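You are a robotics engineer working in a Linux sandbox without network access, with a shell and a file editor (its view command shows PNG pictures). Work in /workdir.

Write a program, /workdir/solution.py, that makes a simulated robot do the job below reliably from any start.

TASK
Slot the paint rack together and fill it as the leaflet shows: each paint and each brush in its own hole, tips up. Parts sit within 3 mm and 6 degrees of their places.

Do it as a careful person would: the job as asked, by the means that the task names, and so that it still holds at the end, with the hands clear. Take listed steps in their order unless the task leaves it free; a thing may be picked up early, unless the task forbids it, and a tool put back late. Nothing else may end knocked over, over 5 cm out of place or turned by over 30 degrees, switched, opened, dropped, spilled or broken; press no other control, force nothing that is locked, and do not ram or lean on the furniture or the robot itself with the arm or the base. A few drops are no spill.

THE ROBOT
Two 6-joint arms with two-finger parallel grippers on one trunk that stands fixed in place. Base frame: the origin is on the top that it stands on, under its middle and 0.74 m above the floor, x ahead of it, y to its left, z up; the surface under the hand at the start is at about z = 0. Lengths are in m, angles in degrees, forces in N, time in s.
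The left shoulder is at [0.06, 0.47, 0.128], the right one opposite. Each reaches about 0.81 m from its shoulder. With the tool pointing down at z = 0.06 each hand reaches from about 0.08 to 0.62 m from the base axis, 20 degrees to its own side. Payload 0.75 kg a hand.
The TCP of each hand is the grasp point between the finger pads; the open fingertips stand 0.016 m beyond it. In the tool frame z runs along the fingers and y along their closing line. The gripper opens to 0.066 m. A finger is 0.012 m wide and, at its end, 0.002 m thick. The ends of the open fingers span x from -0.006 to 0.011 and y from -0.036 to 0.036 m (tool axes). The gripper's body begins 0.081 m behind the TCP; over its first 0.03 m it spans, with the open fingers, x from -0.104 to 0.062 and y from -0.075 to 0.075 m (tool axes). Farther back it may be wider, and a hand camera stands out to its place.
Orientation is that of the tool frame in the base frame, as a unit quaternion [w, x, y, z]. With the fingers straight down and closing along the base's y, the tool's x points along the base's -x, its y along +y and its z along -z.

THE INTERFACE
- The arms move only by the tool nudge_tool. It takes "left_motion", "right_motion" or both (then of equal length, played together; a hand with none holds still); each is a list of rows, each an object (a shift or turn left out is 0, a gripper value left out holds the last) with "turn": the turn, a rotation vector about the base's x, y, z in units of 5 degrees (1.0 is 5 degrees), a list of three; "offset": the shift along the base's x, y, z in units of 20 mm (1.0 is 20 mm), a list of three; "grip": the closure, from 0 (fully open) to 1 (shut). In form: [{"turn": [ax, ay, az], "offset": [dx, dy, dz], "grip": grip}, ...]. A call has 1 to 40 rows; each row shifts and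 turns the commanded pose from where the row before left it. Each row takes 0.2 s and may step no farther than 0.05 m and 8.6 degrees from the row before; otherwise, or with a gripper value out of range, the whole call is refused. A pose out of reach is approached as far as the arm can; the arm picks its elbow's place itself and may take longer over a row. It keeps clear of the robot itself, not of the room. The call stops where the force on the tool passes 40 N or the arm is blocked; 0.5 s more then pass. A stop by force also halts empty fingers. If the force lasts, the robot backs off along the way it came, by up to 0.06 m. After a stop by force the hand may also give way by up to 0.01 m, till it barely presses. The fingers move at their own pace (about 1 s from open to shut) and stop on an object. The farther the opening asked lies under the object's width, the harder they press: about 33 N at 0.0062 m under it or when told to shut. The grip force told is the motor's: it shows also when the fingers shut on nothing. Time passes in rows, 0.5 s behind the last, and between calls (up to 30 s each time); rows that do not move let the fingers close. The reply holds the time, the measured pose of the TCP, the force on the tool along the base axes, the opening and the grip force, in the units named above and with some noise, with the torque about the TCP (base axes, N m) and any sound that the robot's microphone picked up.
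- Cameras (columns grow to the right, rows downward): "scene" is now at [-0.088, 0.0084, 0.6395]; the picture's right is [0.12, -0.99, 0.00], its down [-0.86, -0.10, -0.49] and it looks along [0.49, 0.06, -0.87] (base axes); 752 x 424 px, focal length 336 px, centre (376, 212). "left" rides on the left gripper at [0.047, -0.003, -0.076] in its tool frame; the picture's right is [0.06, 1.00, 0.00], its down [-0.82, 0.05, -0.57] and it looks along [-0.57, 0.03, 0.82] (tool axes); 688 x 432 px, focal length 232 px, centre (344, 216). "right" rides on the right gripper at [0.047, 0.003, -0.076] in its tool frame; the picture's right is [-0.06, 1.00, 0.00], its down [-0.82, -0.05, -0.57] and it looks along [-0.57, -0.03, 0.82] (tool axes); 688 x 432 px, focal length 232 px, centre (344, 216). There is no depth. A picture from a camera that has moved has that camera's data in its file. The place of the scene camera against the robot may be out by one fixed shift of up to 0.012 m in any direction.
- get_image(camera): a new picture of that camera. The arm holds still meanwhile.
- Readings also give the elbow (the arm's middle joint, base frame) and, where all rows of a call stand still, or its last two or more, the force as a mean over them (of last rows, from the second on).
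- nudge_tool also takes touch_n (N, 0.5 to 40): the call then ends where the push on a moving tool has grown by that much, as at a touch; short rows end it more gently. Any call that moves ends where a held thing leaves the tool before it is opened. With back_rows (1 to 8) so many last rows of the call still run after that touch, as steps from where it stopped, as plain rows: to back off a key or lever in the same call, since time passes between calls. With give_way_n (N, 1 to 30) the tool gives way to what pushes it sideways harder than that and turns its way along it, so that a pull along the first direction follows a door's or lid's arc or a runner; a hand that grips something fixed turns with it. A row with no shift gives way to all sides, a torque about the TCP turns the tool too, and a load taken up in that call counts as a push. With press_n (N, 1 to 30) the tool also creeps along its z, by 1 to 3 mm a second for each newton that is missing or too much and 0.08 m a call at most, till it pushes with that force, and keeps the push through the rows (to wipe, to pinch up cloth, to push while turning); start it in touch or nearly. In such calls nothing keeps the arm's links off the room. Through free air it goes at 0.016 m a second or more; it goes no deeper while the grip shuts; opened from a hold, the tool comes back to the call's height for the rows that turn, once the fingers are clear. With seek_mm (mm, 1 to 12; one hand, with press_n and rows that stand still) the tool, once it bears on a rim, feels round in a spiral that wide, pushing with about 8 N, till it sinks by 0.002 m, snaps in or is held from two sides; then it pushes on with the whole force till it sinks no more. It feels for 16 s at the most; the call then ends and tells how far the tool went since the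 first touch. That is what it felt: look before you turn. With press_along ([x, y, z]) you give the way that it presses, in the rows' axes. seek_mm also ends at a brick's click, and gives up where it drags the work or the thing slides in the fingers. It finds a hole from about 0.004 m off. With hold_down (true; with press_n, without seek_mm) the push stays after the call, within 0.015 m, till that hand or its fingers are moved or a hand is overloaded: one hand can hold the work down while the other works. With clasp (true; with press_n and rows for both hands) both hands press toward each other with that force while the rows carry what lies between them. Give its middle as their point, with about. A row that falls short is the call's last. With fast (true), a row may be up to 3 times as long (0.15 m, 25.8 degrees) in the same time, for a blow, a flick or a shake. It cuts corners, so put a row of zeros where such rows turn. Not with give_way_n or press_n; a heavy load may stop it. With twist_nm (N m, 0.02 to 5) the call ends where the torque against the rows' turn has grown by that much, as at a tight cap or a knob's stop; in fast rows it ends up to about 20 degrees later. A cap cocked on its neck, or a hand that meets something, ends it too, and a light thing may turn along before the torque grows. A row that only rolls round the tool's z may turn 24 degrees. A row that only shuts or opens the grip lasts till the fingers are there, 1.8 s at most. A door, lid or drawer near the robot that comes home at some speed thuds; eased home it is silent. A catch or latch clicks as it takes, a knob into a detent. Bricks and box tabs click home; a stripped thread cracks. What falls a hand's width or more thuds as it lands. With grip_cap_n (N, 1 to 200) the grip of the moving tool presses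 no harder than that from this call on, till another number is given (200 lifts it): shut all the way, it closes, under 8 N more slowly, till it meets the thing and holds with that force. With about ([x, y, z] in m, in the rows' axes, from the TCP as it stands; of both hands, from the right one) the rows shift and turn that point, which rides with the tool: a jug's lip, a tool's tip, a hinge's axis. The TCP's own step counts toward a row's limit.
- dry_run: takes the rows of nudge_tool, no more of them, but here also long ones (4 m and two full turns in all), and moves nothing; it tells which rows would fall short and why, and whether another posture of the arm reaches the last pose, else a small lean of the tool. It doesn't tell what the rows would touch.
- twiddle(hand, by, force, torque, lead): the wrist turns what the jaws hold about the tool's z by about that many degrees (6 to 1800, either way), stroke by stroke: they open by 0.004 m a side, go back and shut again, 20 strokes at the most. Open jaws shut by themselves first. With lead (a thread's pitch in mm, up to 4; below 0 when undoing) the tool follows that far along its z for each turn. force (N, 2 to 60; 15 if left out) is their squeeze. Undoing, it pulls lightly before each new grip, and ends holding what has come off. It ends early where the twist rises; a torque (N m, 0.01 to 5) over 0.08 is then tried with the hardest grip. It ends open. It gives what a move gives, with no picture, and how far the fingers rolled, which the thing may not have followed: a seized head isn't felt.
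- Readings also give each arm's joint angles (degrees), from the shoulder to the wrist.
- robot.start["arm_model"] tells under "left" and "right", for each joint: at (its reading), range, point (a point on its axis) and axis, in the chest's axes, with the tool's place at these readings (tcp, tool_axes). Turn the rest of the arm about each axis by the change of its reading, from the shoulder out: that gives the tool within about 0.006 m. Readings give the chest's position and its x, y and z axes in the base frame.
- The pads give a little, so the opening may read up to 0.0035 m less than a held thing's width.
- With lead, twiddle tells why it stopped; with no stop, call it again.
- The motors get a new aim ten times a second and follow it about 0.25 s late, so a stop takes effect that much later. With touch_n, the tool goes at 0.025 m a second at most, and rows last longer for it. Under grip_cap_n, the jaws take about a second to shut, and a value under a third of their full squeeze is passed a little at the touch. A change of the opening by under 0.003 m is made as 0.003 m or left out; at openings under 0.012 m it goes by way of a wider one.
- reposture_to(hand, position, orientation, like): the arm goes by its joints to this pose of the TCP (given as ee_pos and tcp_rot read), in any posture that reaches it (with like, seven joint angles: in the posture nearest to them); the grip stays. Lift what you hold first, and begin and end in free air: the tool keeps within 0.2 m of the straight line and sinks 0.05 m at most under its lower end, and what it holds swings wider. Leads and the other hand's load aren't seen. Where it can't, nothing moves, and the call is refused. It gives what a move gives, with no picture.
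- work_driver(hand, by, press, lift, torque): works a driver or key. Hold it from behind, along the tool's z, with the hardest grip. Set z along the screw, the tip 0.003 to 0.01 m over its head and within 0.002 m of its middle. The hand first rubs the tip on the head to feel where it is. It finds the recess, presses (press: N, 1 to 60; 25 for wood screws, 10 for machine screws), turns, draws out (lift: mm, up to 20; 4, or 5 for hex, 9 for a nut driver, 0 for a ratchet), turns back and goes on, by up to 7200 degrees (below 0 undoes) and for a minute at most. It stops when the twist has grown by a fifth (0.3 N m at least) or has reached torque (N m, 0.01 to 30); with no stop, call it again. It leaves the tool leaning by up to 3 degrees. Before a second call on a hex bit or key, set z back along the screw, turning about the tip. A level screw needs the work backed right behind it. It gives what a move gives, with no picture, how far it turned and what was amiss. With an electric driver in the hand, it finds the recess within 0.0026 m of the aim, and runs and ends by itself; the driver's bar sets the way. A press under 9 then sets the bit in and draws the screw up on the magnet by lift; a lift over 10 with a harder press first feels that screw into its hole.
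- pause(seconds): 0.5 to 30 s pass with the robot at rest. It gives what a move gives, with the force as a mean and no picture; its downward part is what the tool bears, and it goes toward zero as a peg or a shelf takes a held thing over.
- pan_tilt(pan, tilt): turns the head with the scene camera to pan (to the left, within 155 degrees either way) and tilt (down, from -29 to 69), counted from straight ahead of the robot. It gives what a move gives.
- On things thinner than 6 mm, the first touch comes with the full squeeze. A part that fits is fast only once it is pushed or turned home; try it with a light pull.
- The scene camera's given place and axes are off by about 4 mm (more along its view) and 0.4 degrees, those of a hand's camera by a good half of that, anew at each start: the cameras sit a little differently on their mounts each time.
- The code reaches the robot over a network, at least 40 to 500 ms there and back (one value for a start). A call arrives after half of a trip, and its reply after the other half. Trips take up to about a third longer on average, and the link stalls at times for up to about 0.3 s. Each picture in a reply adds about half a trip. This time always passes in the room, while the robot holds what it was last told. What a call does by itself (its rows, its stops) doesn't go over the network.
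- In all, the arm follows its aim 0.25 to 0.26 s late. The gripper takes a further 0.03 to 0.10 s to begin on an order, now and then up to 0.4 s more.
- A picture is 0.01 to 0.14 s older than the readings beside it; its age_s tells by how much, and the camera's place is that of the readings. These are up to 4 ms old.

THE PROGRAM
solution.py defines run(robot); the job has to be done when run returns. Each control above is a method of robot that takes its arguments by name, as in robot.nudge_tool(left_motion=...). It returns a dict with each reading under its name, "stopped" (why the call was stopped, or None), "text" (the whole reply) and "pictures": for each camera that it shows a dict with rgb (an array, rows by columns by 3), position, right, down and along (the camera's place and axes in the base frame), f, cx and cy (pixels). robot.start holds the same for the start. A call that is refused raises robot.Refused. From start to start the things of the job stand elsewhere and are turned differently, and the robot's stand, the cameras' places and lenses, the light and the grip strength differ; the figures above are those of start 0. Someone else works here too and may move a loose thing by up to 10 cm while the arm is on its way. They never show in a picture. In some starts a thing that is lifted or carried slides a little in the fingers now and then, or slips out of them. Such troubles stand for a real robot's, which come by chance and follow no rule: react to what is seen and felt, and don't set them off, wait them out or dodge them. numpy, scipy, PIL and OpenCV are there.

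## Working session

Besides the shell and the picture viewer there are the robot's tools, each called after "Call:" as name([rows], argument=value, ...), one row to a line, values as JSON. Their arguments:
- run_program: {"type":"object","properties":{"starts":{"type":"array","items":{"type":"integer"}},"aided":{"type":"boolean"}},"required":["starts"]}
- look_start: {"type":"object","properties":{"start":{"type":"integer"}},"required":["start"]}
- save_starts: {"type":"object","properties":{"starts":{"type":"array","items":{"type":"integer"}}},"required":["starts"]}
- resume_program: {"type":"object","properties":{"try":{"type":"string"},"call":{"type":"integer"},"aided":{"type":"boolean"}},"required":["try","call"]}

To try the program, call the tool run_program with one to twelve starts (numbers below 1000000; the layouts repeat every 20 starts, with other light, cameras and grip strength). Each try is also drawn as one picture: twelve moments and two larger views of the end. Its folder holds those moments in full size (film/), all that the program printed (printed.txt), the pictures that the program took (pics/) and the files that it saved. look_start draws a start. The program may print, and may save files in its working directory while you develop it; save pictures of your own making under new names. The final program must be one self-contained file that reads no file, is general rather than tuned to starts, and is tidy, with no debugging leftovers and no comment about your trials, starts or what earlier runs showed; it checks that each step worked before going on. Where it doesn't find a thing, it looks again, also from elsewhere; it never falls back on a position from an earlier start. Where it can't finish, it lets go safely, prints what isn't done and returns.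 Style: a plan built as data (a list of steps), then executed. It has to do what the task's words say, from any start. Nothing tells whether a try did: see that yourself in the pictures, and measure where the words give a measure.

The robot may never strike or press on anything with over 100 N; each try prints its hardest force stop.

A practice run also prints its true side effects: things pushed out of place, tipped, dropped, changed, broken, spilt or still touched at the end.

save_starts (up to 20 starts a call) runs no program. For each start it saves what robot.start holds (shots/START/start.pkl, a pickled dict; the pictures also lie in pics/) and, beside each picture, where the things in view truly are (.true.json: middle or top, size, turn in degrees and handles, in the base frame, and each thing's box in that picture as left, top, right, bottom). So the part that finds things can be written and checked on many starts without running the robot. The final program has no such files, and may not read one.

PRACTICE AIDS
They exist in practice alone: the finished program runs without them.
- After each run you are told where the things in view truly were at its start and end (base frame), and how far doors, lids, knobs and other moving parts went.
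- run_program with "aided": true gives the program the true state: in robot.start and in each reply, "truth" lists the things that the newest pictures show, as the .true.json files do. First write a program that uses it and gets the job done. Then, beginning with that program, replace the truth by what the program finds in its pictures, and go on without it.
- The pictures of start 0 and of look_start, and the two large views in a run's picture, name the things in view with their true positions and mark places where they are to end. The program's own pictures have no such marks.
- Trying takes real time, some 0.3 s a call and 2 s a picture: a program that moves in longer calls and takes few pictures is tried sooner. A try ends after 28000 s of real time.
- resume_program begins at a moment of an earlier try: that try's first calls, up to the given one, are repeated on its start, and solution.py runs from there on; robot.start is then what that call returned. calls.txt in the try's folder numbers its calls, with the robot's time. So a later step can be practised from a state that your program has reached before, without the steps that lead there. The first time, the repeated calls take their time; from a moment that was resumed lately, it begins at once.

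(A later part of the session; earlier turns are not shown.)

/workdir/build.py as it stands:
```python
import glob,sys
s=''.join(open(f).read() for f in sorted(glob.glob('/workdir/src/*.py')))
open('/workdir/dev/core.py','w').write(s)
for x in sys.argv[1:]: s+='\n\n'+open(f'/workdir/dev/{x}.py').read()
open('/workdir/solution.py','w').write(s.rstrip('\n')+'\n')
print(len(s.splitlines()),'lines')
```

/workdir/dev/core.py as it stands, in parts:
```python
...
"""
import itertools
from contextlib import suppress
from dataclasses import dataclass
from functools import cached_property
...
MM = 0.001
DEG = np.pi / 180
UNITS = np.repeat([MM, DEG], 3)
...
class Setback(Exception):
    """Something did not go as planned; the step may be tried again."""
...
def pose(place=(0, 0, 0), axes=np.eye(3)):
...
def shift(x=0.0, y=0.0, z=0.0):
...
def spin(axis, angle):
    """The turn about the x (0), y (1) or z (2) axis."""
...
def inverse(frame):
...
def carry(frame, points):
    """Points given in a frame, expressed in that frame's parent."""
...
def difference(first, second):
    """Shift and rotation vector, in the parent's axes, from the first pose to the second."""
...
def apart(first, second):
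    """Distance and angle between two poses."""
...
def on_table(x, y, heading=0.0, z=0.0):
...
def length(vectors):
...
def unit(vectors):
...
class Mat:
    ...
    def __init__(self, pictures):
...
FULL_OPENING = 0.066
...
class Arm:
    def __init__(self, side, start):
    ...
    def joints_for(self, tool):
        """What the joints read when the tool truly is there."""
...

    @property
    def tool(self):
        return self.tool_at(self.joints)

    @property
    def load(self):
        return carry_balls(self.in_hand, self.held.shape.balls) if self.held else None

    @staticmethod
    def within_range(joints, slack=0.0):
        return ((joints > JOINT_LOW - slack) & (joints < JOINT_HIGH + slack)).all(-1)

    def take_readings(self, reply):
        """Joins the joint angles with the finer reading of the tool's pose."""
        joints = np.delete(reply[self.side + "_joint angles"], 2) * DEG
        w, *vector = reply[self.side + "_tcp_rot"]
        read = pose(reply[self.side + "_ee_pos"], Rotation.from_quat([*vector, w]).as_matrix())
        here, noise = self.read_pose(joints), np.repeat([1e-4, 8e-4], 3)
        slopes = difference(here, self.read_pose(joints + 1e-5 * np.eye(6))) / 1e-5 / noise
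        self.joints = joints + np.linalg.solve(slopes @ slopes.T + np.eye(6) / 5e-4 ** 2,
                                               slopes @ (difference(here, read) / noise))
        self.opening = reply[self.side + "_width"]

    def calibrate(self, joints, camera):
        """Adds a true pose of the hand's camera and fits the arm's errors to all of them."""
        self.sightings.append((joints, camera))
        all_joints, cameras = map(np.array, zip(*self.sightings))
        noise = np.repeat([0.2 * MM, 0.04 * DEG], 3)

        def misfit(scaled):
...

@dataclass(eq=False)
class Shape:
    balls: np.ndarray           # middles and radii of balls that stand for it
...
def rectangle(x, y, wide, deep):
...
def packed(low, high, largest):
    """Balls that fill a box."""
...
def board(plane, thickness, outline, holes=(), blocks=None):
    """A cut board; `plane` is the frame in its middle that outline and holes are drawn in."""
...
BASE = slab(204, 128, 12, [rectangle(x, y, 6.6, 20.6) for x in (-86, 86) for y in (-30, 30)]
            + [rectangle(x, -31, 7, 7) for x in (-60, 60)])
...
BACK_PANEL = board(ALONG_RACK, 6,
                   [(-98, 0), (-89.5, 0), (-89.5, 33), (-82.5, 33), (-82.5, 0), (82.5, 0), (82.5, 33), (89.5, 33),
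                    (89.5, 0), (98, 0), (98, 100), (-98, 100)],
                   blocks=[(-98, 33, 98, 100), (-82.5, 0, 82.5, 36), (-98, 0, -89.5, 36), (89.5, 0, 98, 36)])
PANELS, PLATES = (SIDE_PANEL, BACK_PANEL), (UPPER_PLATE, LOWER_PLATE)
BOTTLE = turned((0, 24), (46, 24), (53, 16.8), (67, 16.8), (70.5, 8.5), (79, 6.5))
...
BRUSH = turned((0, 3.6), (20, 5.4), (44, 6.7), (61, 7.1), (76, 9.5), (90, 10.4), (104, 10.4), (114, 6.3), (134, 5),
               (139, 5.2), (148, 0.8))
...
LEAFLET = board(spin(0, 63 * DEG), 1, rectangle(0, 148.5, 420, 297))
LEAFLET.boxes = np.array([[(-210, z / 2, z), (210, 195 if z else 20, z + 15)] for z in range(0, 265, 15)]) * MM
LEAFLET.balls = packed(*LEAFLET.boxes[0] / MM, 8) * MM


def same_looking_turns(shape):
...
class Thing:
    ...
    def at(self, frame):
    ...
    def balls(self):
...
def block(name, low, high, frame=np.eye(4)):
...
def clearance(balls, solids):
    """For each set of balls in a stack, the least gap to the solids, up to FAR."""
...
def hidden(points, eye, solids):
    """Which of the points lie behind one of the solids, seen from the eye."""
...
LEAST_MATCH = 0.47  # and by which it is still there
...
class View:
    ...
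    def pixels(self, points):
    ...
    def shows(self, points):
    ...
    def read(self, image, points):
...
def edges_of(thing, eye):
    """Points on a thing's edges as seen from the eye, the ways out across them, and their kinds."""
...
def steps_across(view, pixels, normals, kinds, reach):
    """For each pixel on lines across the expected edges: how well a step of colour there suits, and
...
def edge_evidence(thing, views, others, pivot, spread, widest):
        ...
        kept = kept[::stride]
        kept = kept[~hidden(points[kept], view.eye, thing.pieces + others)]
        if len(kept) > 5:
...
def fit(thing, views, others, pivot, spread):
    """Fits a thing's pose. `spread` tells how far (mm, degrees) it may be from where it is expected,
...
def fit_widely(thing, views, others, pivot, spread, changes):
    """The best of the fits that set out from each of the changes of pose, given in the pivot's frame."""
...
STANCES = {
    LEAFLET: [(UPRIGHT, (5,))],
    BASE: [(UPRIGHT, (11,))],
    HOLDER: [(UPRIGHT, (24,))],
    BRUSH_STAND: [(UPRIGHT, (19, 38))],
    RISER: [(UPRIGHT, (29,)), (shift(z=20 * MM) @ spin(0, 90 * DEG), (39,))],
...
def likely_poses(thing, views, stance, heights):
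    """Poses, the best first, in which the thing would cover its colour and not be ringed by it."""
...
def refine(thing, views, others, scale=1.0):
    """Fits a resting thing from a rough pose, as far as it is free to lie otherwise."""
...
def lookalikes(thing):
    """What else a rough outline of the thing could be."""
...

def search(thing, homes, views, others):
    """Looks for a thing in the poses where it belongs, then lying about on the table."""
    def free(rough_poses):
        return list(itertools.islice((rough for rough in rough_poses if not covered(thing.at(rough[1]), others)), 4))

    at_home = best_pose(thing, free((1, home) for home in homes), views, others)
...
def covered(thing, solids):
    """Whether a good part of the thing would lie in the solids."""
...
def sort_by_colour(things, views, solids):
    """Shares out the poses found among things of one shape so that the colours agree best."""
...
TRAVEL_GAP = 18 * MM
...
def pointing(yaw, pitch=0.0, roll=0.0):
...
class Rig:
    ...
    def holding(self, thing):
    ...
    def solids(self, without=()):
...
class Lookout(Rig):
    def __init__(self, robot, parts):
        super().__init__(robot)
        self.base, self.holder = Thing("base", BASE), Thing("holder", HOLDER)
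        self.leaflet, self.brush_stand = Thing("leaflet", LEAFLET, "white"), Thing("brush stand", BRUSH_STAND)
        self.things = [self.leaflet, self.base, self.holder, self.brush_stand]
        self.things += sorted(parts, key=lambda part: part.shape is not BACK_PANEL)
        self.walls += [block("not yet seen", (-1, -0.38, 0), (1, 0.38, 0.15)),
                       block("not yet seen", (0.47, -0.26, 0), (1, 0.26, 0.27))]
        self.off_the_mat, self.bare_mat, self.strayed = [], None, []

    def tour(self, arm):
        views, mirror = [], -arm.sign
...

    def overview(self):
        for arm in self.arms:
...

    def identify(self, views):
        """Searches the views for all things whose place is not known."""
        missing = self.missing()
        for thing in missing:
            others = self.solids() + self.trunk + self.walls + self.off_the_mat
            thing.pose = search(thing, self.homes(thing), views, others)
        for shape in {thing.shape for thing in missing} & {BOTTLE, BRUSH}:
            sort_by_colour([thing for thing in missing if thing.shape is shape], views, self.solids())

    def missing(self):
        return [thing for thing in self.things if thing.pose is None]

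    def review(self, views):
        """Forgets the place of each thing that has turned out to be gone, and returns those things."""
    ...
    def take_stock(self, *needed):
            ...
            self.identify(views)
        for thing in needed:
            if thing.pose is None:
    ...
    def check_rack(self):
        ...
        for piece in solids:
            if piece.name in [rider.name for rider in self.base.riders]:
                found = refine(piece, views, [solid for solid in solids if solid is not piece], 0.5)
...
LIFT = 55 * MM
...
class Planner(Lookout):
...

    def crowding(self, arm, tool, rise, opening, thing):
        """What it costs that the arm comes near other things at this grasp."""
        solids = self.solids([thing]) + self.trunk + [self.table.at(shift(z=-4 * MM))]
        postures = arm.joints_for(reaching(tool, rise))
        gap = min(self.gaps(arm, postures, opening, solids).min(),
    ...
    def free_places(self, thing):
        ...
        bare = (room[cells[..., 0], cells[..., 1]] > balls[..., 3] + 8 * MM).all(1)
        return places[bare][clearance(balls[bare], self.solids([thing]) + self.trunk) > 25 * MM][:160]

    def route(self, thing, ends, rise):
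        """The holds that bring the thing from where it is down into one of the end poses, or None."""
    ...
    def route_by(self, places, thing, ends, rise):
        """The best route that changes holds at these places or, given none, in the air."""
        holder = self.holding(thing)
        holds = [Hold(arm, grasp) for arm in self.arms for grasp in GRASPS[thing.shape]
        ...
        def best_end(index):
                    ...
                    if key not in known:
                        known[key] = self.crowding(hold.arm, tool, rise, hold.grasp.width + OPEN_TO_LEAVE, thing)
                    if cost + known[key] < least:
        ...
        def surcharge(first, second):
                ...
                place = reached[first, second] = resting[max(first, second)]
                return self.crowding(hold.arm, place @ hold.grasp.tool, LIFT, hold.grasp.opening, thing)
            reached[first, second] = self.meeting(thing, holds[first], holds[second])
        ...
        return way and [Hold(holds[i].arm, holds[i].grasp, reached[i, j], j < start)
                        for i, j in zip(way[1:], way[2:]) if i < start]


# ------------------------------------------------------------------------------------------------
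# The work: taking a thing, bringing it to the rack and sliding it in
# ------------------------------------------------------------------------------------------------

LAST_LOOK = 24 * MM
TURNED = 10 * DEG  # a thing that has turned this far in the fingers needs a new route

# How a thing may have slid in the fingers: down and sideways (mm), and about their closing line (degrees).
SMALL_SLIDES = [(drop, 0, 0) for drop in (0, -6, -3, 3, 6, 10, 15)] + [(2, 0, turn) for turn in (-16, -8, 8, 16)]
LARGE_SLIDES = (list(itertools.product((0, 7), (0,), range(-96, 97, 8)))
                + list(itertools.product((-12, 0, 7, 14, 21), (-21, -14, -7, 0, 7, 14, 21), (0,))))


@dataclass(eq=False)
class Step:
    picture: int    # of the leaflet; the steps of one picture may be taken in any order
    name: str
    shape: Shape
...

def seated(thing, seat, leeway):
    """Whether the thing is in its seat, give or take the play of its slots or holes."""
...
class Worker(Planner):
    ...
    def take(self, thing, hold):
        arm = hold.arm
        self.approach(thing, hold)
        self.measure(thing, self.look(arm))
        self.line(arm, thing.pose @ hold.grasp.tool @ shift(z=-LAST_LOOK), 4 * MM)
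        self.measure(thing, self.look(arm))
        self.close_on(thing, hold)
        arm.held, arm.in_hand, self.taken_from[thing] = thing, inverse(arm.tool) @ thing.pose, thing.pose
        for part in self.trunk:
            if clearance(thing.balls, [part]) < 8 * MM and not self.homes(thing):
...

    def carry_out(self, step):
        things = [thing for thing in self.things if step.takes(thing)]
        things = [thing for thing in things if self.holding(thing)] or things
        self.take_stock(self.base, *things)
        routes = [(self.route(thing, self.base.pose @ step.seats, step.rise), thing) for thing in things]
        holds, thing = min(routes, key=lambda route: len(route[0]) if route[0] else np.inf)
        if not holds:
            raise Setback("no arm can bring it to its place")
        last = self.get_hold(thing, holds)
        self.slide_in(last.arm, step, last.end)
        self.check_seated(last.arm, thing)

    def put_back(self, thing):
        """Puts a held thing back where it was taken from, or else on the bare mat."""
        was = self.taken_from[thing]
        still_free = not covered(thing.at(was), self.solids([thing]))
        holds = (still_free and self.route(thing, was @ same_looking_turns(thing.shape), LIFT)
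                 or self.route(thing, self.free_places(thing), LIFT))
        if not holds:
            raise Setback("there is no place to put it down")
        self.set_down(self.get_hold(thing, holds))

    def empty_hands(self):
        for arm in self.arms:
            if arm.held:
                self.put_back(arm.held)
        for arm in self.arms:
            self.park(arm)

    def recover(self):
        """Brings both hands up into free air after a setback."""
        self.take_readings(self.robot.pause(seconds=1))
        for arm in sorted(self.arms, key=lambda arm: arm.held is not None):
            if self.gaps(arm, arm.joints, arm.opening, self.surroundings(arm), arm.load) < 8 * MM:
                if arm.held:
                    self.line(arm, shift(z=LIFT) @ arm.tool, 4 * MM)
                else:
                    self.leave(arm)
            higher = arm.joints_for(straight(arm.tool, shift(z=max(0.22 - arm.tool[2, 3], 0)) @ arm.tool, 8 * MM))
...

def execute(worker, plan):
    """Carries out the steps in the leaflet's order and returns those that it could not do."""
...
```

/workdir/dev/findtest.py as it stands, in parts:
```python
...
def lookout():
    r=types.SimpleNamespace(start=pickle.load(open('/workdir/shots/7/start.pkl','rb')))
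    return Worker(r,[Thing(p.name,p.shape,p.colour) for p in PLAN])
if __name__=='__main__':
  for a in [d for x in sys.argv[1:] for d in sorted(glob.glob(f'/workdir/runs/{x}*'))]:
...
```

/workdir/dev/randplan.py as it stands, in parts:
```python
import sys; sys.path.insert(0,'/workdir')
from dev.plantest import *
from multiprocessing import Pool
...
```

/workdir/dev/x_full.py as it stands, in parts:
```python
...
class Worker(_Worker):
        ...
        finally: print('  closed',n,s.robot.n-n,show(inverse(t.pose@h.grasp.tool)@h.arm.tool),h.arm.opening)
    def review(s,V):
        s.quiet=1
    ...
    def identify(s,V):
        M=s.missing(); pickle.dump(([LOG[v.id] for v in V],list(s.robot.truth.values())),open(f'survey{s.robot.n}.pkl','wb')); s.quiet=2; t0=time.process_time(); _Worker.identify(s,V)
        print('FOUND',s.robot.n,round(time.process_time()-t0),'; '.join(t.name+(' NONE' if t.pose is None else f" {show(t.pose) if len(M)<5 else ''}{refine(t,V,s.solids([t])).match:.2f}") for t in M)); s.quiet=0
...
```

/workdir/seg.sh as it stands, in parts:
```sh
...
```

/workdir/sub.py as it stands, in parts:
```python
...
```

View /workdir/v/a.jpg

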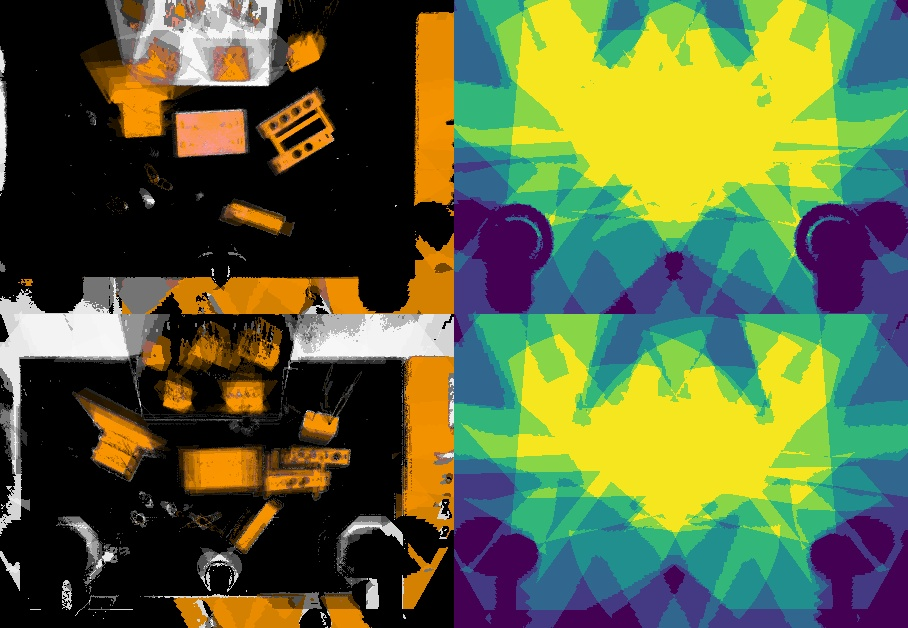

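```bash
cd /workdir && export OMP_NUM_THREADS=1 && python3 - <<'E'
from dev.findtest import *
def sv(r):
    a=glob.glob('runs/'+r+'*')[0]
    d=sorted(glob.glob(a+'/survey*.pkl'),key=lambda x:(len(x),x))[0]
    L,T=pickle.load(open(d,'rb')); return [load(l) for l in files(L,a)],T
V,T=sv('022_start26'); s=lookout(); s.find_bounds(V)
print([w.shape.boxes[0]*1000 for w in s.walls])
print([ (t['name'],t['centre'],t['yaw']) for t in T if 'leaf' in t['name'] or 'stand' in t['name']])
O=s.trunk+s.walls+s.off_the_mat
for t in (s.leaflet,s.brush_stand):
    for sc,p in likely_poses(t,V,*STANCES[t.shape][0])[:7]:
        f=max([refine(e.at(refine(e,V,O,2).pose),V,O) for e in lookalikes(t.at(p))],key=lambda f:f.match)
        print(t.name,round(sc,2),show(p),covered(t.at(p),O),show(f.pose),round(f.match,2),f.edges)
V,T=sv('022_start34'); s=lookout(); s.find_bounds(V); s.identify(V); O=s.trunk+s.walls+s.off_the_mat+s.solids()
t=s.missing()[0]
for sc,p in likely_poses(t,V,*STANCES[t.shape][0])[:9]:
    f=max([refine(e.at(refine(e,V,O,2).pose),V,O) for e in lookalikes(t.at(p))],key=lambda f:f.match)
    print(t.name,round(sc,2),show(p),covered(t.at(p),O),show(f.pose),round(f.match,2),f.edges)
E
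```

```text
[array([[-2000.,   632., -1000.],
       [ 2000.,  2000.,  2000.]]), array([[  743., -2000., -1000.],
       [ 2000.,  2000.,  2000.]]), array([[-2000., -2000., -1000.],
       [ 2000.,  -623.,   300.]])]
[('brush stand block', [0.604, -0.246, 0.02], 26.0)]
leaflet 0.63 [419. 640.   0.   0.   0.   0.] True [419. 640.   0.   0.   0.   0.] 0 0
leaflet 0.56 [-141.  452.    0.    0.    0.   90.] True [-158.6  449.2    0.    -0.     0.   -87.5] 0.16 112.00000000000001
leaflet 0.53 [-141.  503.    0.    0.    0.   90.] True [-160.4  502.     0.     0.     0.   -88.7] 0.1 112.00000000000001
leaflet 0.51 [546.  47.   0.   0.   0.  90.] False [527.9  49.    1.2  -0.1  -0.2 -90.6] 0.39 807.6
leaflet 0.5 [684.  41.   0.   0.   0.  90.] False [675.3  53.8   0.1  -0.   -0.  -90.7] 0.34 646.8
leaflet 0.49 [684.  92.   0.   0.   0.  90.] False [675.  102.6   0.1   0.    0.  -90.2] 0.33 692.3
leaflet 0.48 [ 723.  -138.1    0.     0.     0.   174. ] True [ 719.7 -160.     0.1   -0.2    0.1   -4.7] 0.25 635.0999999999999
brush stand 0.66 [ 119. -133.    0.    0.    0.  162.] False [ 117.3 -135.3   -0.3    0.     0.1  161. ] 0.27 438.0
brush stand 0.65 [140. -79.   0.   0.   0. 162.] False [137.5 -76.5  -0.2   0.   -0.1 -19.1] 0.27 567.7
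brush stand 0.61 [ 302. -208.    0.    0.    0.   30.] False [ 303.9 -214.8   -0.6   -0.    -0.    31.3] 0.26 612.1
brush stand 0.59 [-139. -385.    0.    0.    0.    0.] True [-139. -385.    0.    0.    0.    0.] 0 0
brush stand 0.57 [ 347. -286.    0.    0.    0.   30.] False [ 345.6 -293.    -0.    -0.     0.  -149.6] 0.25 686.8
brush stand 0.54 [  38. -679.    0.    0.    0.   90.] True [  38. -679.    0.    0.    0.   90.] 0 0
brush stand 0.53 [ 593. -247.    0.    0.    0.    0.] False [ 605.  -247.3    0.1    0.3    0.2 -154.3] 0.95 767.1
grey paint 0.6 [ 356. -685.    0.    0.    0.    0.] True [ 356. -685.    0.    0.    0.    0.] 0 0
grey paint 0.57 [770. 641.   0.   0.   0.   0.] True [770. 641.   0.   0.   0.   0.] 0 0
grey paint 0.56 [-88.  59.   0.   0.   0.   0.] False [-85.7  48.4   0.   -0.   -0.   -0. ] 0.25 194.0
grey paint 0.52 [ 770. -679.    0.    0.    0.    0.] True [ 770. -679.    0.    0.    0.    0.] 0 0
grey paint 0.52 [677. 650.   0.   0.   0.   0.] True [677. 650.   0.   0.   0.   0.] 0 0
grey paint 0.5 [-151.   38.    0.    0.    0.    0.] True [-151.   38.    0.    0.    0.    0.] 0 0
grey paint 0.49 [ 17. 611.   0.   0.   0.   0.] False [  6.8 597.9  -0.   -0.    0.   -0. ] 0.16 129.0
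grey paint 0.49 [ 122. -529.    0.    0.    0.    0.] False [ 122.3 -529.4    0.    -0.    -0.     0. ] 0.21 112.0
grey paint 0.48 [ 662. -691.    0.    0.    0.    0.] True [ 662. -691.    0.    0.    0.    0.] 0 0
```

```bash
cd /workdir && export OMP_NUM_THREADS=1 && cat >> dev/findtest.py <<'E'
def sv(r):
    a=glob.glob('/workdir/runs/'+r+'*')[0]
    d=sorted(glob.glob(a+'/survey*.pkl'),key=lambda x:(len(x),x))[0]
    L,T=pickle.load(open(d,'rb')); return [load(l) for l in files(L,a)],T
E
python3 - <<'E'
from dev.findtest import *
V,T=sv('022_start26'); s=lookout()
t=s.leaflet.at(on_table(.5279,.049,-90.6*DEG))
for v in V:
    f=refine(t,[v],[],.2); print(v.id,v.cam,round(f.match,2),int(f.edges),v.balance*100,end=' | ')
cv2.imwrite('v/a.jpg',np.hstack([draw(V[i],[t],sc=1,crop=False,mask=False)[:260,130:600] for i in (3,-1)]))
E
```

```text
0 left 0.32 83 [98.3 92.1 88.2] | 1 right 0.33 79 [88.1 86.6 85.9] | 2 left 0.37 144 [90.7 87.2 84.9] | 3 left 0.34 74 [88.1 83.1 79.8] | 4 left 0 0 [90.8 85.6 82. ] | 5 left 0.28 67 [96.6 91.1 87.2] | 6 left 0.41 109 [116.8 109.9 106.4] | 7 left 0.47 69 [92.1 87.2 84.1] | 8 right 0.5 138 [82.5 80.4 80.5] | 9 right 0.1 118 [85.6 83.9 83.7] | 10 right 0 0 [95.8 93.8 92.8] | 11 right 0 0 [79.7 78.1 78.3] | 12 right 0.91 70 [93.2 90.9 89.8] | 13 right 0.6 82 [81.4 80.3 79.9] | 14 right 0.26 116 [87.2 85.1 84.5] | 15 left 0.29 230 [98.8 94.1 91.4] | 16 right 0.93 122 [95.6 94.1 93.4] | 17 scene 0.38 154 [93.6 91.5 86.4] | 
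```

View /workdir/v/a.jpg

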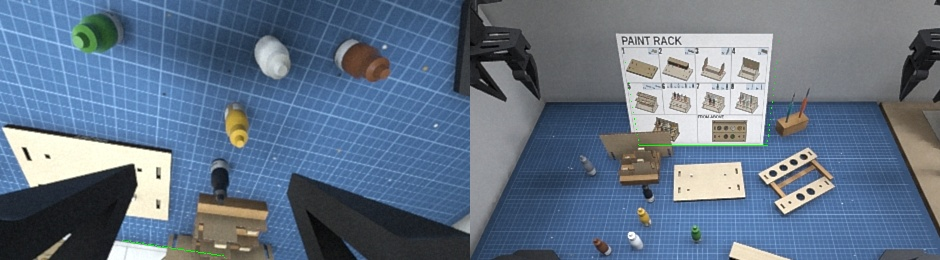

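```bash
cd /workdir && ./seg.sh 022_start32 orange 24; for s in 26 29 31 33 34; do for b in orange teal; do ./seg.sh 022_start$s $b 40 | grep fitw | tail -1; done; done
```

```text
STEP orange brush 780 1294 1023
 route 789 r[0,0,92]w10l15
  fit orange brush [209] [-0.4  0.1  0.  -0.1  0.3 -0. ] 0.79 34
  fit orange brush [210] [-0.1  0.2 -0.   0.2  0.   0. ] 0.79 33
  closed 795 11 [-0.1  0.4 -1.3 -0.2 -0.  -0.2] 0.0096
  fitw orange brush [211, 212] [-1.3  0.1 -1.6 -0.1  0.7 -0. ] 0.8 193 err [-3.6 -3.2 -2.1]
  fit base [213, 214] [ 0.1  0.2  0.3  0.  -0.   0. ] 0.74 1272
  fitw orange brush [213, 214] [ 0.8 -0.3 -0.3  0.3 -1.2 -0.1] 0.8 198 err [-3.6 -3.3 -1.6]
  fit base [215, 216] [ 0.1 -0.1  0.2 -0.  -0.1  0. ] 0.76 1262
  fitw orange brush [215, 216] [-0.1 -0.2 -1.6  0.9 -1.  -0.1] 0.79 182 err [-5.1 -4.8 -3.8]
 lower True 821 24 [-0.2  0.5 -1.  -0.3  0.3  0.1] tips [ 2.5 -2.3 96.7] 0.0096
  fit base [217, 218] [-0.2  0.2 -0.1  0.   0.1 -0. ] 0.75 1161
  fitw orange brush [217, 218] [-2.2 -2.8 -0.3 -1.7  1.7  0.1] 0.71 56 err [-5.5 -5.2 -4.1]
  fit rack [220, 219] [ 0.  -0.1 -0.1  0.   0.  -0. ] 0.77 1441
  fitw orange brush [219, 220] [-0.8 -0.  -0.3 -0.4  0.8 -0. ] 0.4 110 err [-6.6 -5.2 -1.9]
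  fit rack [222, 221, 223] [ 0.2  0.2 -0.2  0.  -0.  -0.1] 0.73 2558
  fitw orange brush [221, 222, 223] [-0.1  0.4  0.1  0.4 -0.3  0. ] 0.44 119 err [-7.2 -5.6 -1.8]
orange brush: it does not sit in its place
STEP orange brush 929 1527 1177
 route 937 l[0,0,92]w10l0
  fit orange brush [242] [ 1.5  0.8  0.  -0.8  0.5 -0. ] 0.47 40
orange brush: the orange brush is not where it was
STEP orange brush 943 1559 1191
GONE ['orange brush'] [243, 244, 245]
  fitw orange brush [242, 243] [-1.1 -0.8  0.8 -0.9  1.9  0. ] 0.64 250 err [-0.2 -2.8 -1.1]
  fitw teal brush [257, 258] [ 1.2  0.8  2.2  0.7 -0.9  0. ] 0.79 214 err [ 1.  -1.3  0.6]
  fitw orange brush [252, 253] [-0.2  0.2  2.6  0.9  1.3 -0. ] 0.77 226 err [ 5.4 -2.7  0.9]
  fitw teal brush [267, 268] [ 1.3  1.5 -0.3  0.5 -0.4  0. ] 0.82 208 err [ 5.8 -1.4 -2. ]
  fitw orange brush [217, 218] [ 0.1 -0.7 -0.5 -0.9 -0.2  0. ] 0.66 175 err [-2.7 -7.9 -2.6]
  fitw teal brush [232, 233] [-0.4  0.2  1.1 -1.1  2.1  0. ] 0.82 274 err [-1.  -6.9 -0.6]
  fitw orange brush [253, 254] [-0.9  0.8  3.1  1.2  0.4 -0. ] 0.7 225 err [-2.3 -4.5  1.6]
  fitw teal brush [268, 269] [-0.3 -2.1  0.4 -2.7  1.5  0. ] 0.73 220 err [-1.3 -2.8 -1. ]
  fitw orange brush [249, 250] [-0.6 -1.8  0.3 -2.2  0.3  0. ] 0.89 177 err [-5.   2.4 -1.3]
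  fitw teal brush [264, 265] [ 0.6  0.2 -0.2 -1.4 -0.3  0. ] 0.8 191 err [-3.7  3.  -1.7]
```

```bash
cd /workdir && export OMP_NUM_THREADS=1 && python3 - <<'E'
from dev.lg import *
L=log('022_start32'); D=things(L[221]); t=D.pop('orange brush'); print(truth(L[221],'orange'))
for ids in ((219,220),(221,222,223)):
  V=[load(L[i]) for i in ids]
  for sp in ((1,1,1,1.5,1.5,.7),(2,2,1,3,3,.7)):
    f=fit_widely(t,V,list(D.values()),pose(t.middle),sp,[shift(z=z*MM) for z in (0,4,9)]); print(difference(t.pose,f.pose)/UNITS,f.match,f.edges)
strip([pic(L[i],'orange brush',3) for i in (219,220,221,222,223)],H=420,W=200)
E
```

```text
[{'name': 'short orange brush', 'centre': [0.27, 0.04, 0.078], 'size': [0.011, 0.011, 0.148], 'yaw': 165.0, 'tilt': 4, 'foot_top_z': [0.004, 0.152]}]
[-1.1 -0.5 -0.1 -0.7  1.3  0. ] 0.4482238394183216 109.0
[-2.3 -2.1  0.2 -2.2  2.6  0. ] 0.5362882729509993 111.0
[-1.2  0.2 -0.2 -0.2  1.2 -0. ] 0.4380149835504706 128.0
[-0.6  0.7 -0.   0.6  0.2 -0. ] 0.4410892038206824 120.0
```

View /workdir/v/a.jpg

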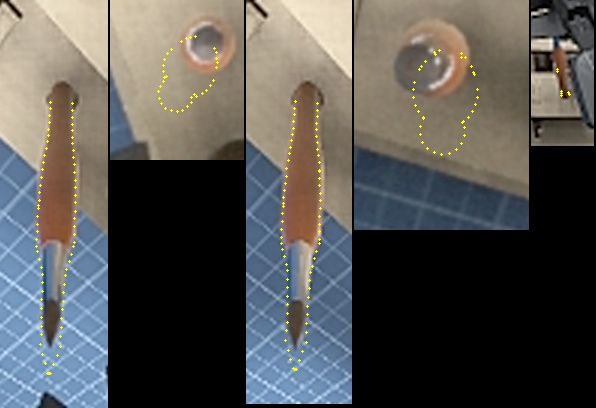

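```bash
cd /workdir && for s in 26 29 31 33 34; do grep -v '^$' runs/022_start$s/printed.txt | tail -17 | grep '\. fit' | sed -E 's/^ *\. fit ([a-z]+).*\] ([0-9.]+) ([0-9]+)$/\1 \2 \3;/' | tr '\n' ' '; echo; done
```

```text
base 0.72 3363; riser 0.28 171; right 0.51 113; left 0.6 102; back 0.74 312; lower 0.72 614; upper 0.83 695; black 0.82 184; grey 0.8 182; white 0.62 175; yellow 0.78 179; brown 0.62 160; green 0.59 122; orange 0.64 267; teal 0.87 221; 
base 0.83 2328; riser 0.86 54; right 0.61 72; left 0.52 108; back 0.86 221; lower 0.8 503; upper 0.74 298; grey 0.81 85; white 0.7 74; yellow 0.82 74; black 0.92 88; brown 0.87 181; green 0.87 131; orange 0.83 328; teal 0.81 277; 
base 0.79 1461; riser 0 0; right 0.58 66; left 0.66 53; back 0.87 221; lower 0.57 255; upper 0.71 170; black 0.79 55; grey 0.75 57; white 0.67 56; yellow 0.83 72; brown 0.86 75; green 0.77 100; orange 0.87 145; teal 0.7 202; 
base 0.79 2666; riser 0.08 67; right 0.56 87; left 0.62 99; back 0.81 307; lower 0.83 427; upper 0.83 619; grey 0.8 155; white 0.72 111; yellow 0.85 149; black 0.74 169; brown 0.79 115; green 0.64 96; orange 0.81 183; teal 0.7 145; 
base 0.79 2339; riser 0.09 67; right 0.52 83; left 0.58 97; back 0.86 266; lower 0.77 327; upper 0.83 574; black 0.86 169; grey 0.85 119; white 0.75 105; yellow 0.74 124; brown 0.64 97; green 0.79 94; orange 0.87 145; teal 0.76 147; 
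```

```bash
cd /workdir && export OMP_NUM_THREADS=1 && python3 - <<'E'
from dev.lg import *
import re
from multiprocessing import Pool
def one(r):
    L=log(r); txt=open(glob.glob(f'runs/{r}*')[0]+'/printed.txt').read().split('\n'); out=[]; n=0
    for a,b in zip(txt,txt[2:]):
        m=re.match(r'  fit (.*?) \[(\d+)\]',b)
        if a.startswith(' route') and m:
            i=int(m[2]); v=load(L[i]); D=things(L[i]); B=D['base']
            for t in D.values():
                if t.name==m[1] or (t is not B and (np.abs(carry(inverse(B.pose),t.middle)[:2])<(.1,.06)).all()) or t.shape in (BASE,LEAFLET): continue
                f=refine(t,[v],[x for x in D.values() if x is not t]); n+=f.edges>40
                if f.edges>40 and f.match<.45: out.append(f'{i} {t.name} {f.match:.2f} {f.edges:.0f} d{length(t.middle-D[m[1]].middle)*1000:.0f}')
    return f'{r} {n}: '+'; '.join(out)
with Pool(2) as p: print(*p.map(one,[f'022_start{s}' for s in (25,26,29,31,32,33,34,37)]),sep='\n')
E
```

```text
022_start25 14: 52 green paint 0.18 43 d166
022_start26 27: 22 lower plate 0.12 50 d243
022_start29 23: 88 grey paint 0.43 46 d232; 168 yellow paint 0.34 116 d298
022_start31 39: 
022_start32 34: 
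022_start33 28: 150 yellow paint 0.08 43 d281
022_start34 21: 82 upper plate 0.12 132 d101
022_start37 13: 
```

```bash
cd /workdir && export OMP_NUM_THREADS=1 && python3 - <<'E'
from sub import sub
sub('30',
("""LEAFLET.boxes = np.array([[(-210, z / 2, z), (210, 195 if z else 20, z + 15)] for z in range(0, 265, 15)]) * MM
LEAFLET.balls = packed(*LEAFLET.boxes[0] / MM, 8) * MM
""","""LEAFLET.boxes = np.array([[(-210, z / 2, z), (210, 195 if z else 20, z + 15)] for z in range(0, 265, 15)]) * MM
LEAFLET.balls = packed(*LEAFLET.boxes[0] / MM, 8) * MM
"""),
("""    @property
    def middle(self):
        return self.balls[:, :3].mean(0)
""","""    @property
    def middle(self):
        return self.balls[:, :3].mean(0)


@dataclass(eq=False)
class Step:
    picture: int    # of the leaflet; the steps of one picture may be taken in any order
    name: str
    shape: Shape
    colour: str
    place: tuple    # where its foot belongs in the rack (mm)
    entries: tuple  # the heights over that place (mm) at which it enters a slot or hole

    def takes(self, thing):
        return thing is not None and (thing.shape, thing.colour) == (self.shape, self.colour)

    def thing(self, frame=None):
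        return Thing(self.name, self.shape, self.colour, frame)

    @property
    def rise(self):
        return max(self.entries[0] + 20, 52) * MM

    @property
    def seats(self):
        \"\"\"The poses in the rack in which the thing is right.\"\"\"
        return pose(np.multiply(self.place, MM)) @ same_looking_turns(self.shape)
"""))
sub('50',("kept = kept[~hidden(points[kept], view.eye, thing.pieces + others)]","kept = kept[~hidden(points[kept], view.eye, others + ([] if thing.shape is LEAFLET else thing.pieces))]"))
sub('60',
("def search(thing, homes, views, others):","def search(thing, homes, views, others, tries):"),
("""        return list(itertools.islice((rough for rough in rough_poses if not covered(thing.at(rough[1]), others)), 4))
""","""        return list(itertools.islice((each for each in rough_poses if not covered(thing.at(each[1]), others)), tries))
"""))
sub('75',
("""    def __init__(self, robot, parts):
        super().__init__(robot)
""","""    def __init__(self, robot, plan):
        super().__init__(robot)
        self.steps_left = list(plan)
"""),
("""        self.things += sorted(parts, key=lambda part: part.shape is not BACK_PANEL)
""","""        self.things += [step.thing() for step in sorted(plan, key=lambda step: step.shape is not BACK_PANEL)]
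"""),
("self.off_the_mat, self.bare_mat, self.strayed = [], None, []","self.off_the_mat, self.bare_mat, self.strayed, self.last_seen = [], None, [], {}"),
(("    def tour(self, arm):","    def overview"),'''    def tour(self, arm, scatter=0):
        """Views from all round one side of the table; with `scatter` from other places than before."""
        views, mirror = [], np.array([1, -arm.sign] * 3)
        for stop in mirror * (TOUR + scatter * self.random.normal(0, (0.03, 0.03, 0.01, 25, 5, 5), np.shape(TOUR))):
            joints = arm.joints_for(pose(stop[:3]) @ pointing(*stop[3:] * DEG))
            if self.gaps(arm, joints, FULL_OPENING, self.surroundings(arm)) > TRAVEL_GAP:
                self.travel(arm, joints, FULL_OPENING)
                views += self.look(arm)
        self.park(arm)
        return views

'''),
(("    def identify(self, views):","    def missing"),'''    def identify(self, views):
        """Searches the views for all things whose place is not known; harder once the plain ones are found."""
        missing = self.missing()
        for tries in (4, 15):
            for thing in self.missing():
                others = self.solids() + self.trunk + self.walls + self.off_the_mat
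                thing.pose = search(thing, self.homes(thing) + self.last_seen.get(thing, []), views, others, tries)
        for shape in {thing.shape for thing in missing if thing.pose is not None} & {BOTTLE, BRUSH}:
            sort_by_colour([thing for thing in missing if thing.shape is shape], views, self.solids())

'''),
(("    def review(self, views):","        for thing in needed:"),'''    def review(self, things, views):
        """Forgets the place of each thing that has turned out to be gone, and returns those things."""
        gone, self.strayed = self.strayed, []
        for thing in things:
            if thing.pose is not None and thing not in gone and not self.holding(thing):
                found = refine(thing, views, self.solids([thing]))
                if found.edges > 40 and found.match < LEAST_MATCH - 0.05:
                    gone.append(thing)
                elif found.match > 0.7 and apart(thing.pose, found.pose)[0] > 4 * MM:
                    thing.pose = found.pose
        for thing in gone:
            self.last_seen[thing], thing.pose = [thing.pose], None
        return gone

    def take_stock(self, *needed):
        """Looks over the table, and looks again from all round for what is not where it was."""
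        views = self.overview()
        self.review(self.things, views)
        if self.missing():
            for arm in self.arms:
                views += [] if arm.held else self.tour(arm, 1)
            self.review(self.things, views)
            self.identify(views)
'''),
("            if piece.name in [rider.name for rider in self.base.riders]:","            if piece.shape in (*PLATES, BOTTLE, BRUSH):"),
)
sub('85',("""    def __init__(self, robot, parts):
        super().__init__(robot, parts)
""","""    def __init__(self, robot, plan):
        super().__init__(robot, plan)
"""))
sub('90',("""    def __init__(self, robot, parts):
        super().__init__(robot, parts)
""","""    def __init__(self, robot, plan):
        super().__init__(robot, plan)
"""),(("@dataclass(eq=False)\nclass Step:","def seated"),""))
E
grep -n "strayed" src/*.py
```

```text
src/75_lookout.py:21:        self.off_the_mat, self.bare_mat, self.strayed, self.last_seen = [], None, [], {}
src/75_lookout.py:82:        gone, self.strayed = self.strayed, []
src/75_lookout.py:113:            self.strayed.append(thing)
```

```bash
cd /workdir && export OMP_NUM_THREADS=1 && python3 - <<'E'
from sub import sub
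sub('75',
("self.off_the_mat, self.bare_mat, self.strayed, self.last_seen = [], None, [], {}","self.off_the_mat, self.bare_mat, self.strayed = [], None, set()"),
(("    def identify(self, views):","        for shape in {"),'''    def identify(self, views):
        """Searches the views for all things whose place is not known; harder once the plain ones are found."""
        last_seen = {thing: [thing.pose] for thing in self.strayed}
        while self.strayed:
            self.strayed.pop().pose = None
        missing = self.missing()
        for tries in (4, 15):
            for thing in self.missing():
                others = self.solids() + self.trunk + self.walls + self.off_the_mat
                thing.pose = search(thing, self.homes(thing) + last_seen.get(thing, []), views, others, tries)
'''),
(("    def review(self, things, views):","        for thing in needed:"),'''    def resting(self):
        return [thing for thing in self.things if thing.pose is not None and not self.holding(thing)]

    def review(self, things, views):
        """Notes which of the things have strayed from where they were."""
        for thing in things:
            found = refine(thing, views, self.solids([thing]))
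            if found.edges > 40 and found.match < LEAST_MATCH - 0.05:
                self.strayed.add(thing)
            elif found.match > 0.7 and apart(thing.pose, found.pose)[0] > 4 * MM:
                thing.pose = found.pose

    def take_stock(self, *needed):
        """Looks over the table, and looks again from all round for what is not where it was."""
        views = self.overview()
        self.review(self.resting(), views)
        if self.strayed or self.missing():
            for arm in self.arms:
                views += [] if arm.held else self.tour(arm, scatter=1)
            self.review(self.resting(), views)
            self.identify(views)
'''),
("self.strayed.append(thing)","self.strayed.add(thing)"))
sub('85',
(("    def crowding(","        postures = arm.joints_for(reaching(tool, rise))"),'''    def crowding(self, arm, tool, rise, opening, solids):
        """What it costs that the arm comes near the solids or the room at this grasp."""
        solids = solids + self.trunk + [self.table.at(shift(z=-4 * MM))]
'''),
("hold.grasp.width + OPEN_TO_LEAVE, thing)","hold.grasp.width + OPEN_TO_LEAVE, solids)"),
("LIFT, hold.grasp.opening, thing)","LIFT, hold.grasp.opening, solids)"),
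("""        return places[bare][clearance(balls[bare], self.solids([thing]) + self.trunk) > 25 * MM][:160]
""","""        round_the_rack = block("rack", *BASE.bounds + np.array([[-25], [25]]) * MM, self.base.pose)
        return places[bare][clearance(balls[bare], [*self.solids([thing]), *self.trunk, round_the_rack]) > 25 * MM][:160]
"""),
(("    def route(self","        holder = self.holding(thing)"),'''    def route(self, thing, ends, rise, without=()):
        """The holds that bring the thing from where it is down into one of the end poses, or None."""
        solids = self.solids([thing, *without])
        holds = self.route_by((), thing, ends, rise, solids) if len(ends) else None
        if holds is None and len(ends) and thing.shape in STANDS_ALONE:
            holds = self.route_by(self.free_places(thing), thing, ends, rise, solids)
        return holds

    def route_by(self, places, thing, ends, rise, solids):
        """The best route that changes holds at these places or, given none, in the air."""
'''),
("""                        for i, j in zip(way[1:], way[2:]) if i < start]
""",'''                        for i, j in zip(way[1:], way[2:]) if i < start]

    def shut_in(self):
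        """The things that no hand would get at any more once the steps before their own are done."""
        solids, things = self.base.pieces + self.leaflet.pieces, []
        for step in self.steps_left:
            for thing in filter(step.takes, self.resting()):
                if thing.shape in STANDS_ALONE and step.picture > self.steps_left[0].picture and not any(
                        self.crowding(arm, thing.pose @ grasp.tool, LIFT, grasp.opening, solids) < 1
                        for grasp in GRASPS[thing.shape] for arm in self.arms):
                    things.append(thing)
            solids.append(step.thing(self.base.pose @ step.seats[0]))
        return things

    def in_the_way(self, thing, step):
        """A loose thing without which there would be a route for this step, or None."""
        loose = [each for each in self.resting() if each.shape in STANDS_ALONE and each is not thing]
        return next((each for each in sorted(loose, key=lambda each: length(each.middle - thing.middle))
                     if self.route(thing, self.base.pose @ step.seats, step.rise, [each])), None)
'''))
sub('90',
("""        self.approach(thing, hold)
        self.measure(thing, self.look(arm))
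""","""        self.approach(thing, hold)
        views = self.look(arm)
        self.measure(thing, views)
        self.review([each for each in self.resting() if 0 < length(each.middle - thing.middle) < 0.14], views)
        if self.strayed:
            raise Setback("something beside it has been moved")
"""),
(("    def carry_out(self, step):","    def empty_hands"),'''    def carry_out(self, step):
        things = [thing for thing in self.things if step.takes(thing)]
        things = [thing for thing in things if self.holding(thing)] or things
        self.take_stock(self.base, self.leaflet, *things)
        if not self.holding(things[0]):
            self.empty_hands()
            for thing in self.shut_in():
                self.move_aside(thing)
        routes = [(self.route(thing, self.base.pose @ step.seats, step.rise), thing) for thing in things]
        holds, thing = min(routes, key=lambda route: len(route[0]) if route[0] else np.inf)
        if not holds:
            self.empty_hands()
            hindrance = self.in_the_way(thing, step)
            if hindrance:
                self.move_aside(hindrance)
            raise Setback(f"the {hindrance.name} was in the way" if hindrance else "no arm can bring it to its place")
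        last = self.get_hold(thing, holds)
        self.slide_in(last.arm, step, last.end)
        self.check_seated(last.arm, thing)
        self.steps_left.remove(step)

    def put_down(self, thing, places):
        """Brings the thing to one of the places, if there is a route to any; tells whether there is."""
        holds = self.route(thing, places, LIFT)
        if holds:
            self.set_down(self.get_hold(thing, holds))
            self.take_stock()
        return bool(holds)

    def move_aside(self, thing):
        return thing.shape in STANDS_ALONE and self.put_down(thing, self.free_places(thing))

    def put_back(self, thing):
        """Puts a held thing on the bare mat or, if it can't stand there, where it was taken from."""
        if not (self.move_aside(thing) or self.put_down(thing, self.taken_from[thing] @ same_looking_turns(thing.shape))):
            raise Setback("there is no place to put it down")

'''))
sub('95',
(("def execute(",None),'''def execute(worker):
    """Carries out the steps in the leaflet's order, until one of them has failed too often."""
    failures = Counter()
    while worker.steps_left and max(failures.values(), default=0) < ATTEMPTS:
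        step = min(worker.steps_left, key=lambda step: (
            step.picture, not any(step.takes(arm.held) for arm in worker.arms), failures[step]))
        if not worker.attempt(step.name, worker.carry_out, step):
            failures[step] += 1
            if failures[step] == FRESH_GRASP_AFTER:
                worker.attempt(step.name, worker.empty_hands)


def run(robot):
    worker = Worker(robot, PLAN)
    if any(worker.attempt("looking round", worker.first_survey) for _ in range(ATTEMPTS)):
        execute(worker)
    any(worker.attempt("clearing the hands", worker.empty_hands) for _ in range(ATTEMPTS))
    if worker.steps_left:
        print("Not done:", ", ".join(step.name for step in worker.steps_left))
    else:
        worker.attempt("last look", worker.check_rack)
'''))
sub('00',("import itertools\n","import itertools\nfrom collections import Counter\n"))
sub('plantest',("Worker(r,[Thing(p.name,p.shape,p.colour) for p in PLAN])","Worker(r,PLAN)"))
sub('findtest',("Worker(r,[Thing(p.name,p.shape,p.colour) for p in PLAN])","Worker(r,PLAN)"),(("if __name__","def sv"),''))
open('dev/findtest.py','a').write('''def one(a):
    V,T=sv(a); s=lookout(); t0=time.time(); s.find_bounds(V); s.identify(V); out=[]
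    for t in s.things:
        k='side' if 'side' in t.name else 'stand' if 'stand' in t.name else t.name.split()[0]; c=[x['centre'] for x in T if k in x['name']]
        if t.pose is None: out.append(f'{k} NONE'); continue
        e=min([length(carry(t.pose,np.mean(t.shape.bounds,0))-x) for x in c],default=-.001)*1000; m=refine(t,V,s.solids([t])).match
        if e>10 or m<.74 or k=='leaflet': out.append(f"{k} {m:.2f}"+(f' ERR{e:.0f}' if e>10 else ''))
    pickle.dump(([t.pose for t in s.things],s.bare_mat,[w.shape.boxes[0] for w in s.walls]),open(f'/workdir/v/world{int(a.split("start")[1])%20}.pkl','wb'))
    return f"{a} {time.time()-t0:.0f}s "+'; '.join(out)
if __name__=='__main__':
    from multiprocessing import Pool
    with Pool(2) as p: print(*p.map(one,[d[14:] for x in sys.argv[1:] for d in sorted(glob.glob(f'/workdir/runs/{x}*'))],1),sep='\\n')
''')
sub('x_full',(("    def review(s,V):","    def identify"),'''    def review(s,T,V):
        s.quiet=1
        try: _Worker.review(s,T,V)
        finally: s.quiet=0
        if s.strayed: print('GONE',[t.name for t in s.strayed],V[0].id,V[-1].id)
    def put_down(s,t,P):
        print('PUT DOWN',t.name,s.robot.n); return _Worker.put_down(s,t,P)
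'''),("M=s.missing();","M=s.missing()+list(s.strayed);"))
E
python3 build.py x_full && timeout 560 python3 dev/findtest.py 019 022 018_start22 018_start27
```

```text
2056 lines
019_start20 32s leaflet 0.78
019_start21 27s leaflet 0.80; grey 0.72
019_start23 28s leaflet 0.77; side 0.72
019_start24 30s leaflet 0.69; side 0.73
019_start28 33s leaflet 0.73; side 0.68; side 0.70
019_start30 26s leaflet 0.66
022_start25 24s leaflet 0.75; side 0.74; teal 0.73
022_start26 30s leaflet 0.80; side 0.73; teal 0.73
022_start29 21s leaflet 0.74; side 0.68; side 0.65
022_start31 23s leaflet 0.72; side 0.71
022_start32 20s leaflet 0.70
022_start33 21s leaflet 0.79; side 0.74; side 0.69
022_start34 24s leaflet 0.73
022_start37 18s leaflet 0.77; side 0.72; side 0.70
018_start22 19s leaflet 0.79; side 0.66; side 0.66
018_start27 19s leaflet 0.74
```

```bash
cd /workdir && export OMP_NUM_THREADS=1 && python3 - <<'E'
from dev.findtest import *
ims=[]
for r,n in (('019_start30',10),('019_start24',4),('022_start32',12)):
    V,T=sv(r); s=lookout(); P=pickle.load(open(f'v/world{n}.pkl','rb'))[0]
    for t,p in zip(s.things,P): t.pose=p
    t=s.leaflet; f=fit(t,V,s.solids([t]),t.pose,(2,2,2,2,.5,1)); print(show(inverse(t.pose)@f.pose),f.match)
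    for v in V[-3:]:
        p,a,k=edges_of(t,v.eye); ok=v.shows(p)&~hidden(p,v.eye,s.solids([t])); p,a,k=p[ok],a[ok],k[ok]
        su,pl=steps_across(v,v.pixels(p),unit((a@v.camera[:3,:3])[:,:2]),k,4); loc=carry(inverse(t.pose),p); j=su.argmax(1); m=pl[np.arange(len(p)),j]
        for nm,sel in (('bot',loc[:,2]<.002),('top',loc[:,2]>.263),('L',loc[:,0]<-.2099),('R',loc[:,0]>.2099)):
            if sel.any(): print(v.cam,nm,sel.sum(),round((su[sel].max(1)>.25).mean(),2),round(np.median(m[sel]),1),end=' | ')
        print()
    ims.append(draw(V[-1],[t],sc=2,mask=False))
strip(ims)
E
```

```text
[-0.7 -1.9  2.9 -1.5 -0.  -0.1] 0.8120085605096176
left bot 180 1.0 0.0 | left R 8 1.0 1.9 | 
right bot 92 1.0 0.2 | right top 4 1.0 2.9 | right R 34 0.41 -1.4 | 
scene bot 166 1.0 -0.0 | scene top 181 0.99 2.1 | scene L 122 1.0 -0.1 | scene R 128 1.0 -0.5 | 
[-0.6 -1.3  2.3 -1.2 -0.  -0.1] 0.8693121106425309
left bot 100 1.0 0.3 | 
right R 1 0.0 -11973.0 | 
scene bot 146 1.0 -0.1 | scene L 116 1.0 -0.4 | scene R 121 1.0 -0.3 | 
[-0.5 -1.4  2.4 -1.2  0.   0. ] 0.8294126552753025
left bot 158 1.0 -0.0 | left L 5 1.0 -0.7 | 
right bot 154 1.0 0.2 | right L 15 1.0 2.0 | 
scene bot 166 1.0 -0.1 | scene top 181 0.99 2.1 | scene L 116 1.0 -0.2 | scene R 128 1.0 -0.8 | 
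```

```bash
cd /workdir && export OMP_NUM_THREADS=1 && python3 - <<'E'
from dev.findtest import *
D=[]
for r,n in (('019_start30',10),('019_start24',4),('022_start32',12),('022_start26',6)):
    V,T=sv(r); s=lookout(); P=pickle.load(open(f'v/world{n}.pkl','rb'))[0]
    for t,p in zip(s.things,P): t.pose=p
    D.append((V,s))
for z,a,h,w in [(2,62,297,420),(2,61,297,420),(3,62,297,420),(1,62,300,420),(2,62,300,420),(2,60,297,420),(3,61,297,418),(0,62,303,420)]:
    sh=board(shift(z=z)@spin(0,a*DEG),1,rectangle(0,h/2,w,h)); LEAFLET.rims=sh.rims
    print(z,a,h,w,[round(float(refine(s.leaflet,V,s.solids([s.leaflet])).match),2) for V,s in D])
E
```

```text
2 62 297 420 [0.71, 0.74, 0.73, 0.83]
2 61 297 420 [0.44, 0.43, 0.44, 0.45]
3 62 297 420 [0.71, 0.73, 0.73, 0.82]
1 62 300 420 [0.79, 0.86, 0.82, 0.91]
2 62 300 420 [0.69, 0.83, 0.84, 0.65]
2 60 297 420 [0.46, 0.45, 0.45, 0.5]
3 61 297 418 [0.82, 0.8, 0.83, 0.83]
0 62 303 420 [0.38, 0.38, 0.38, 0.47]
```

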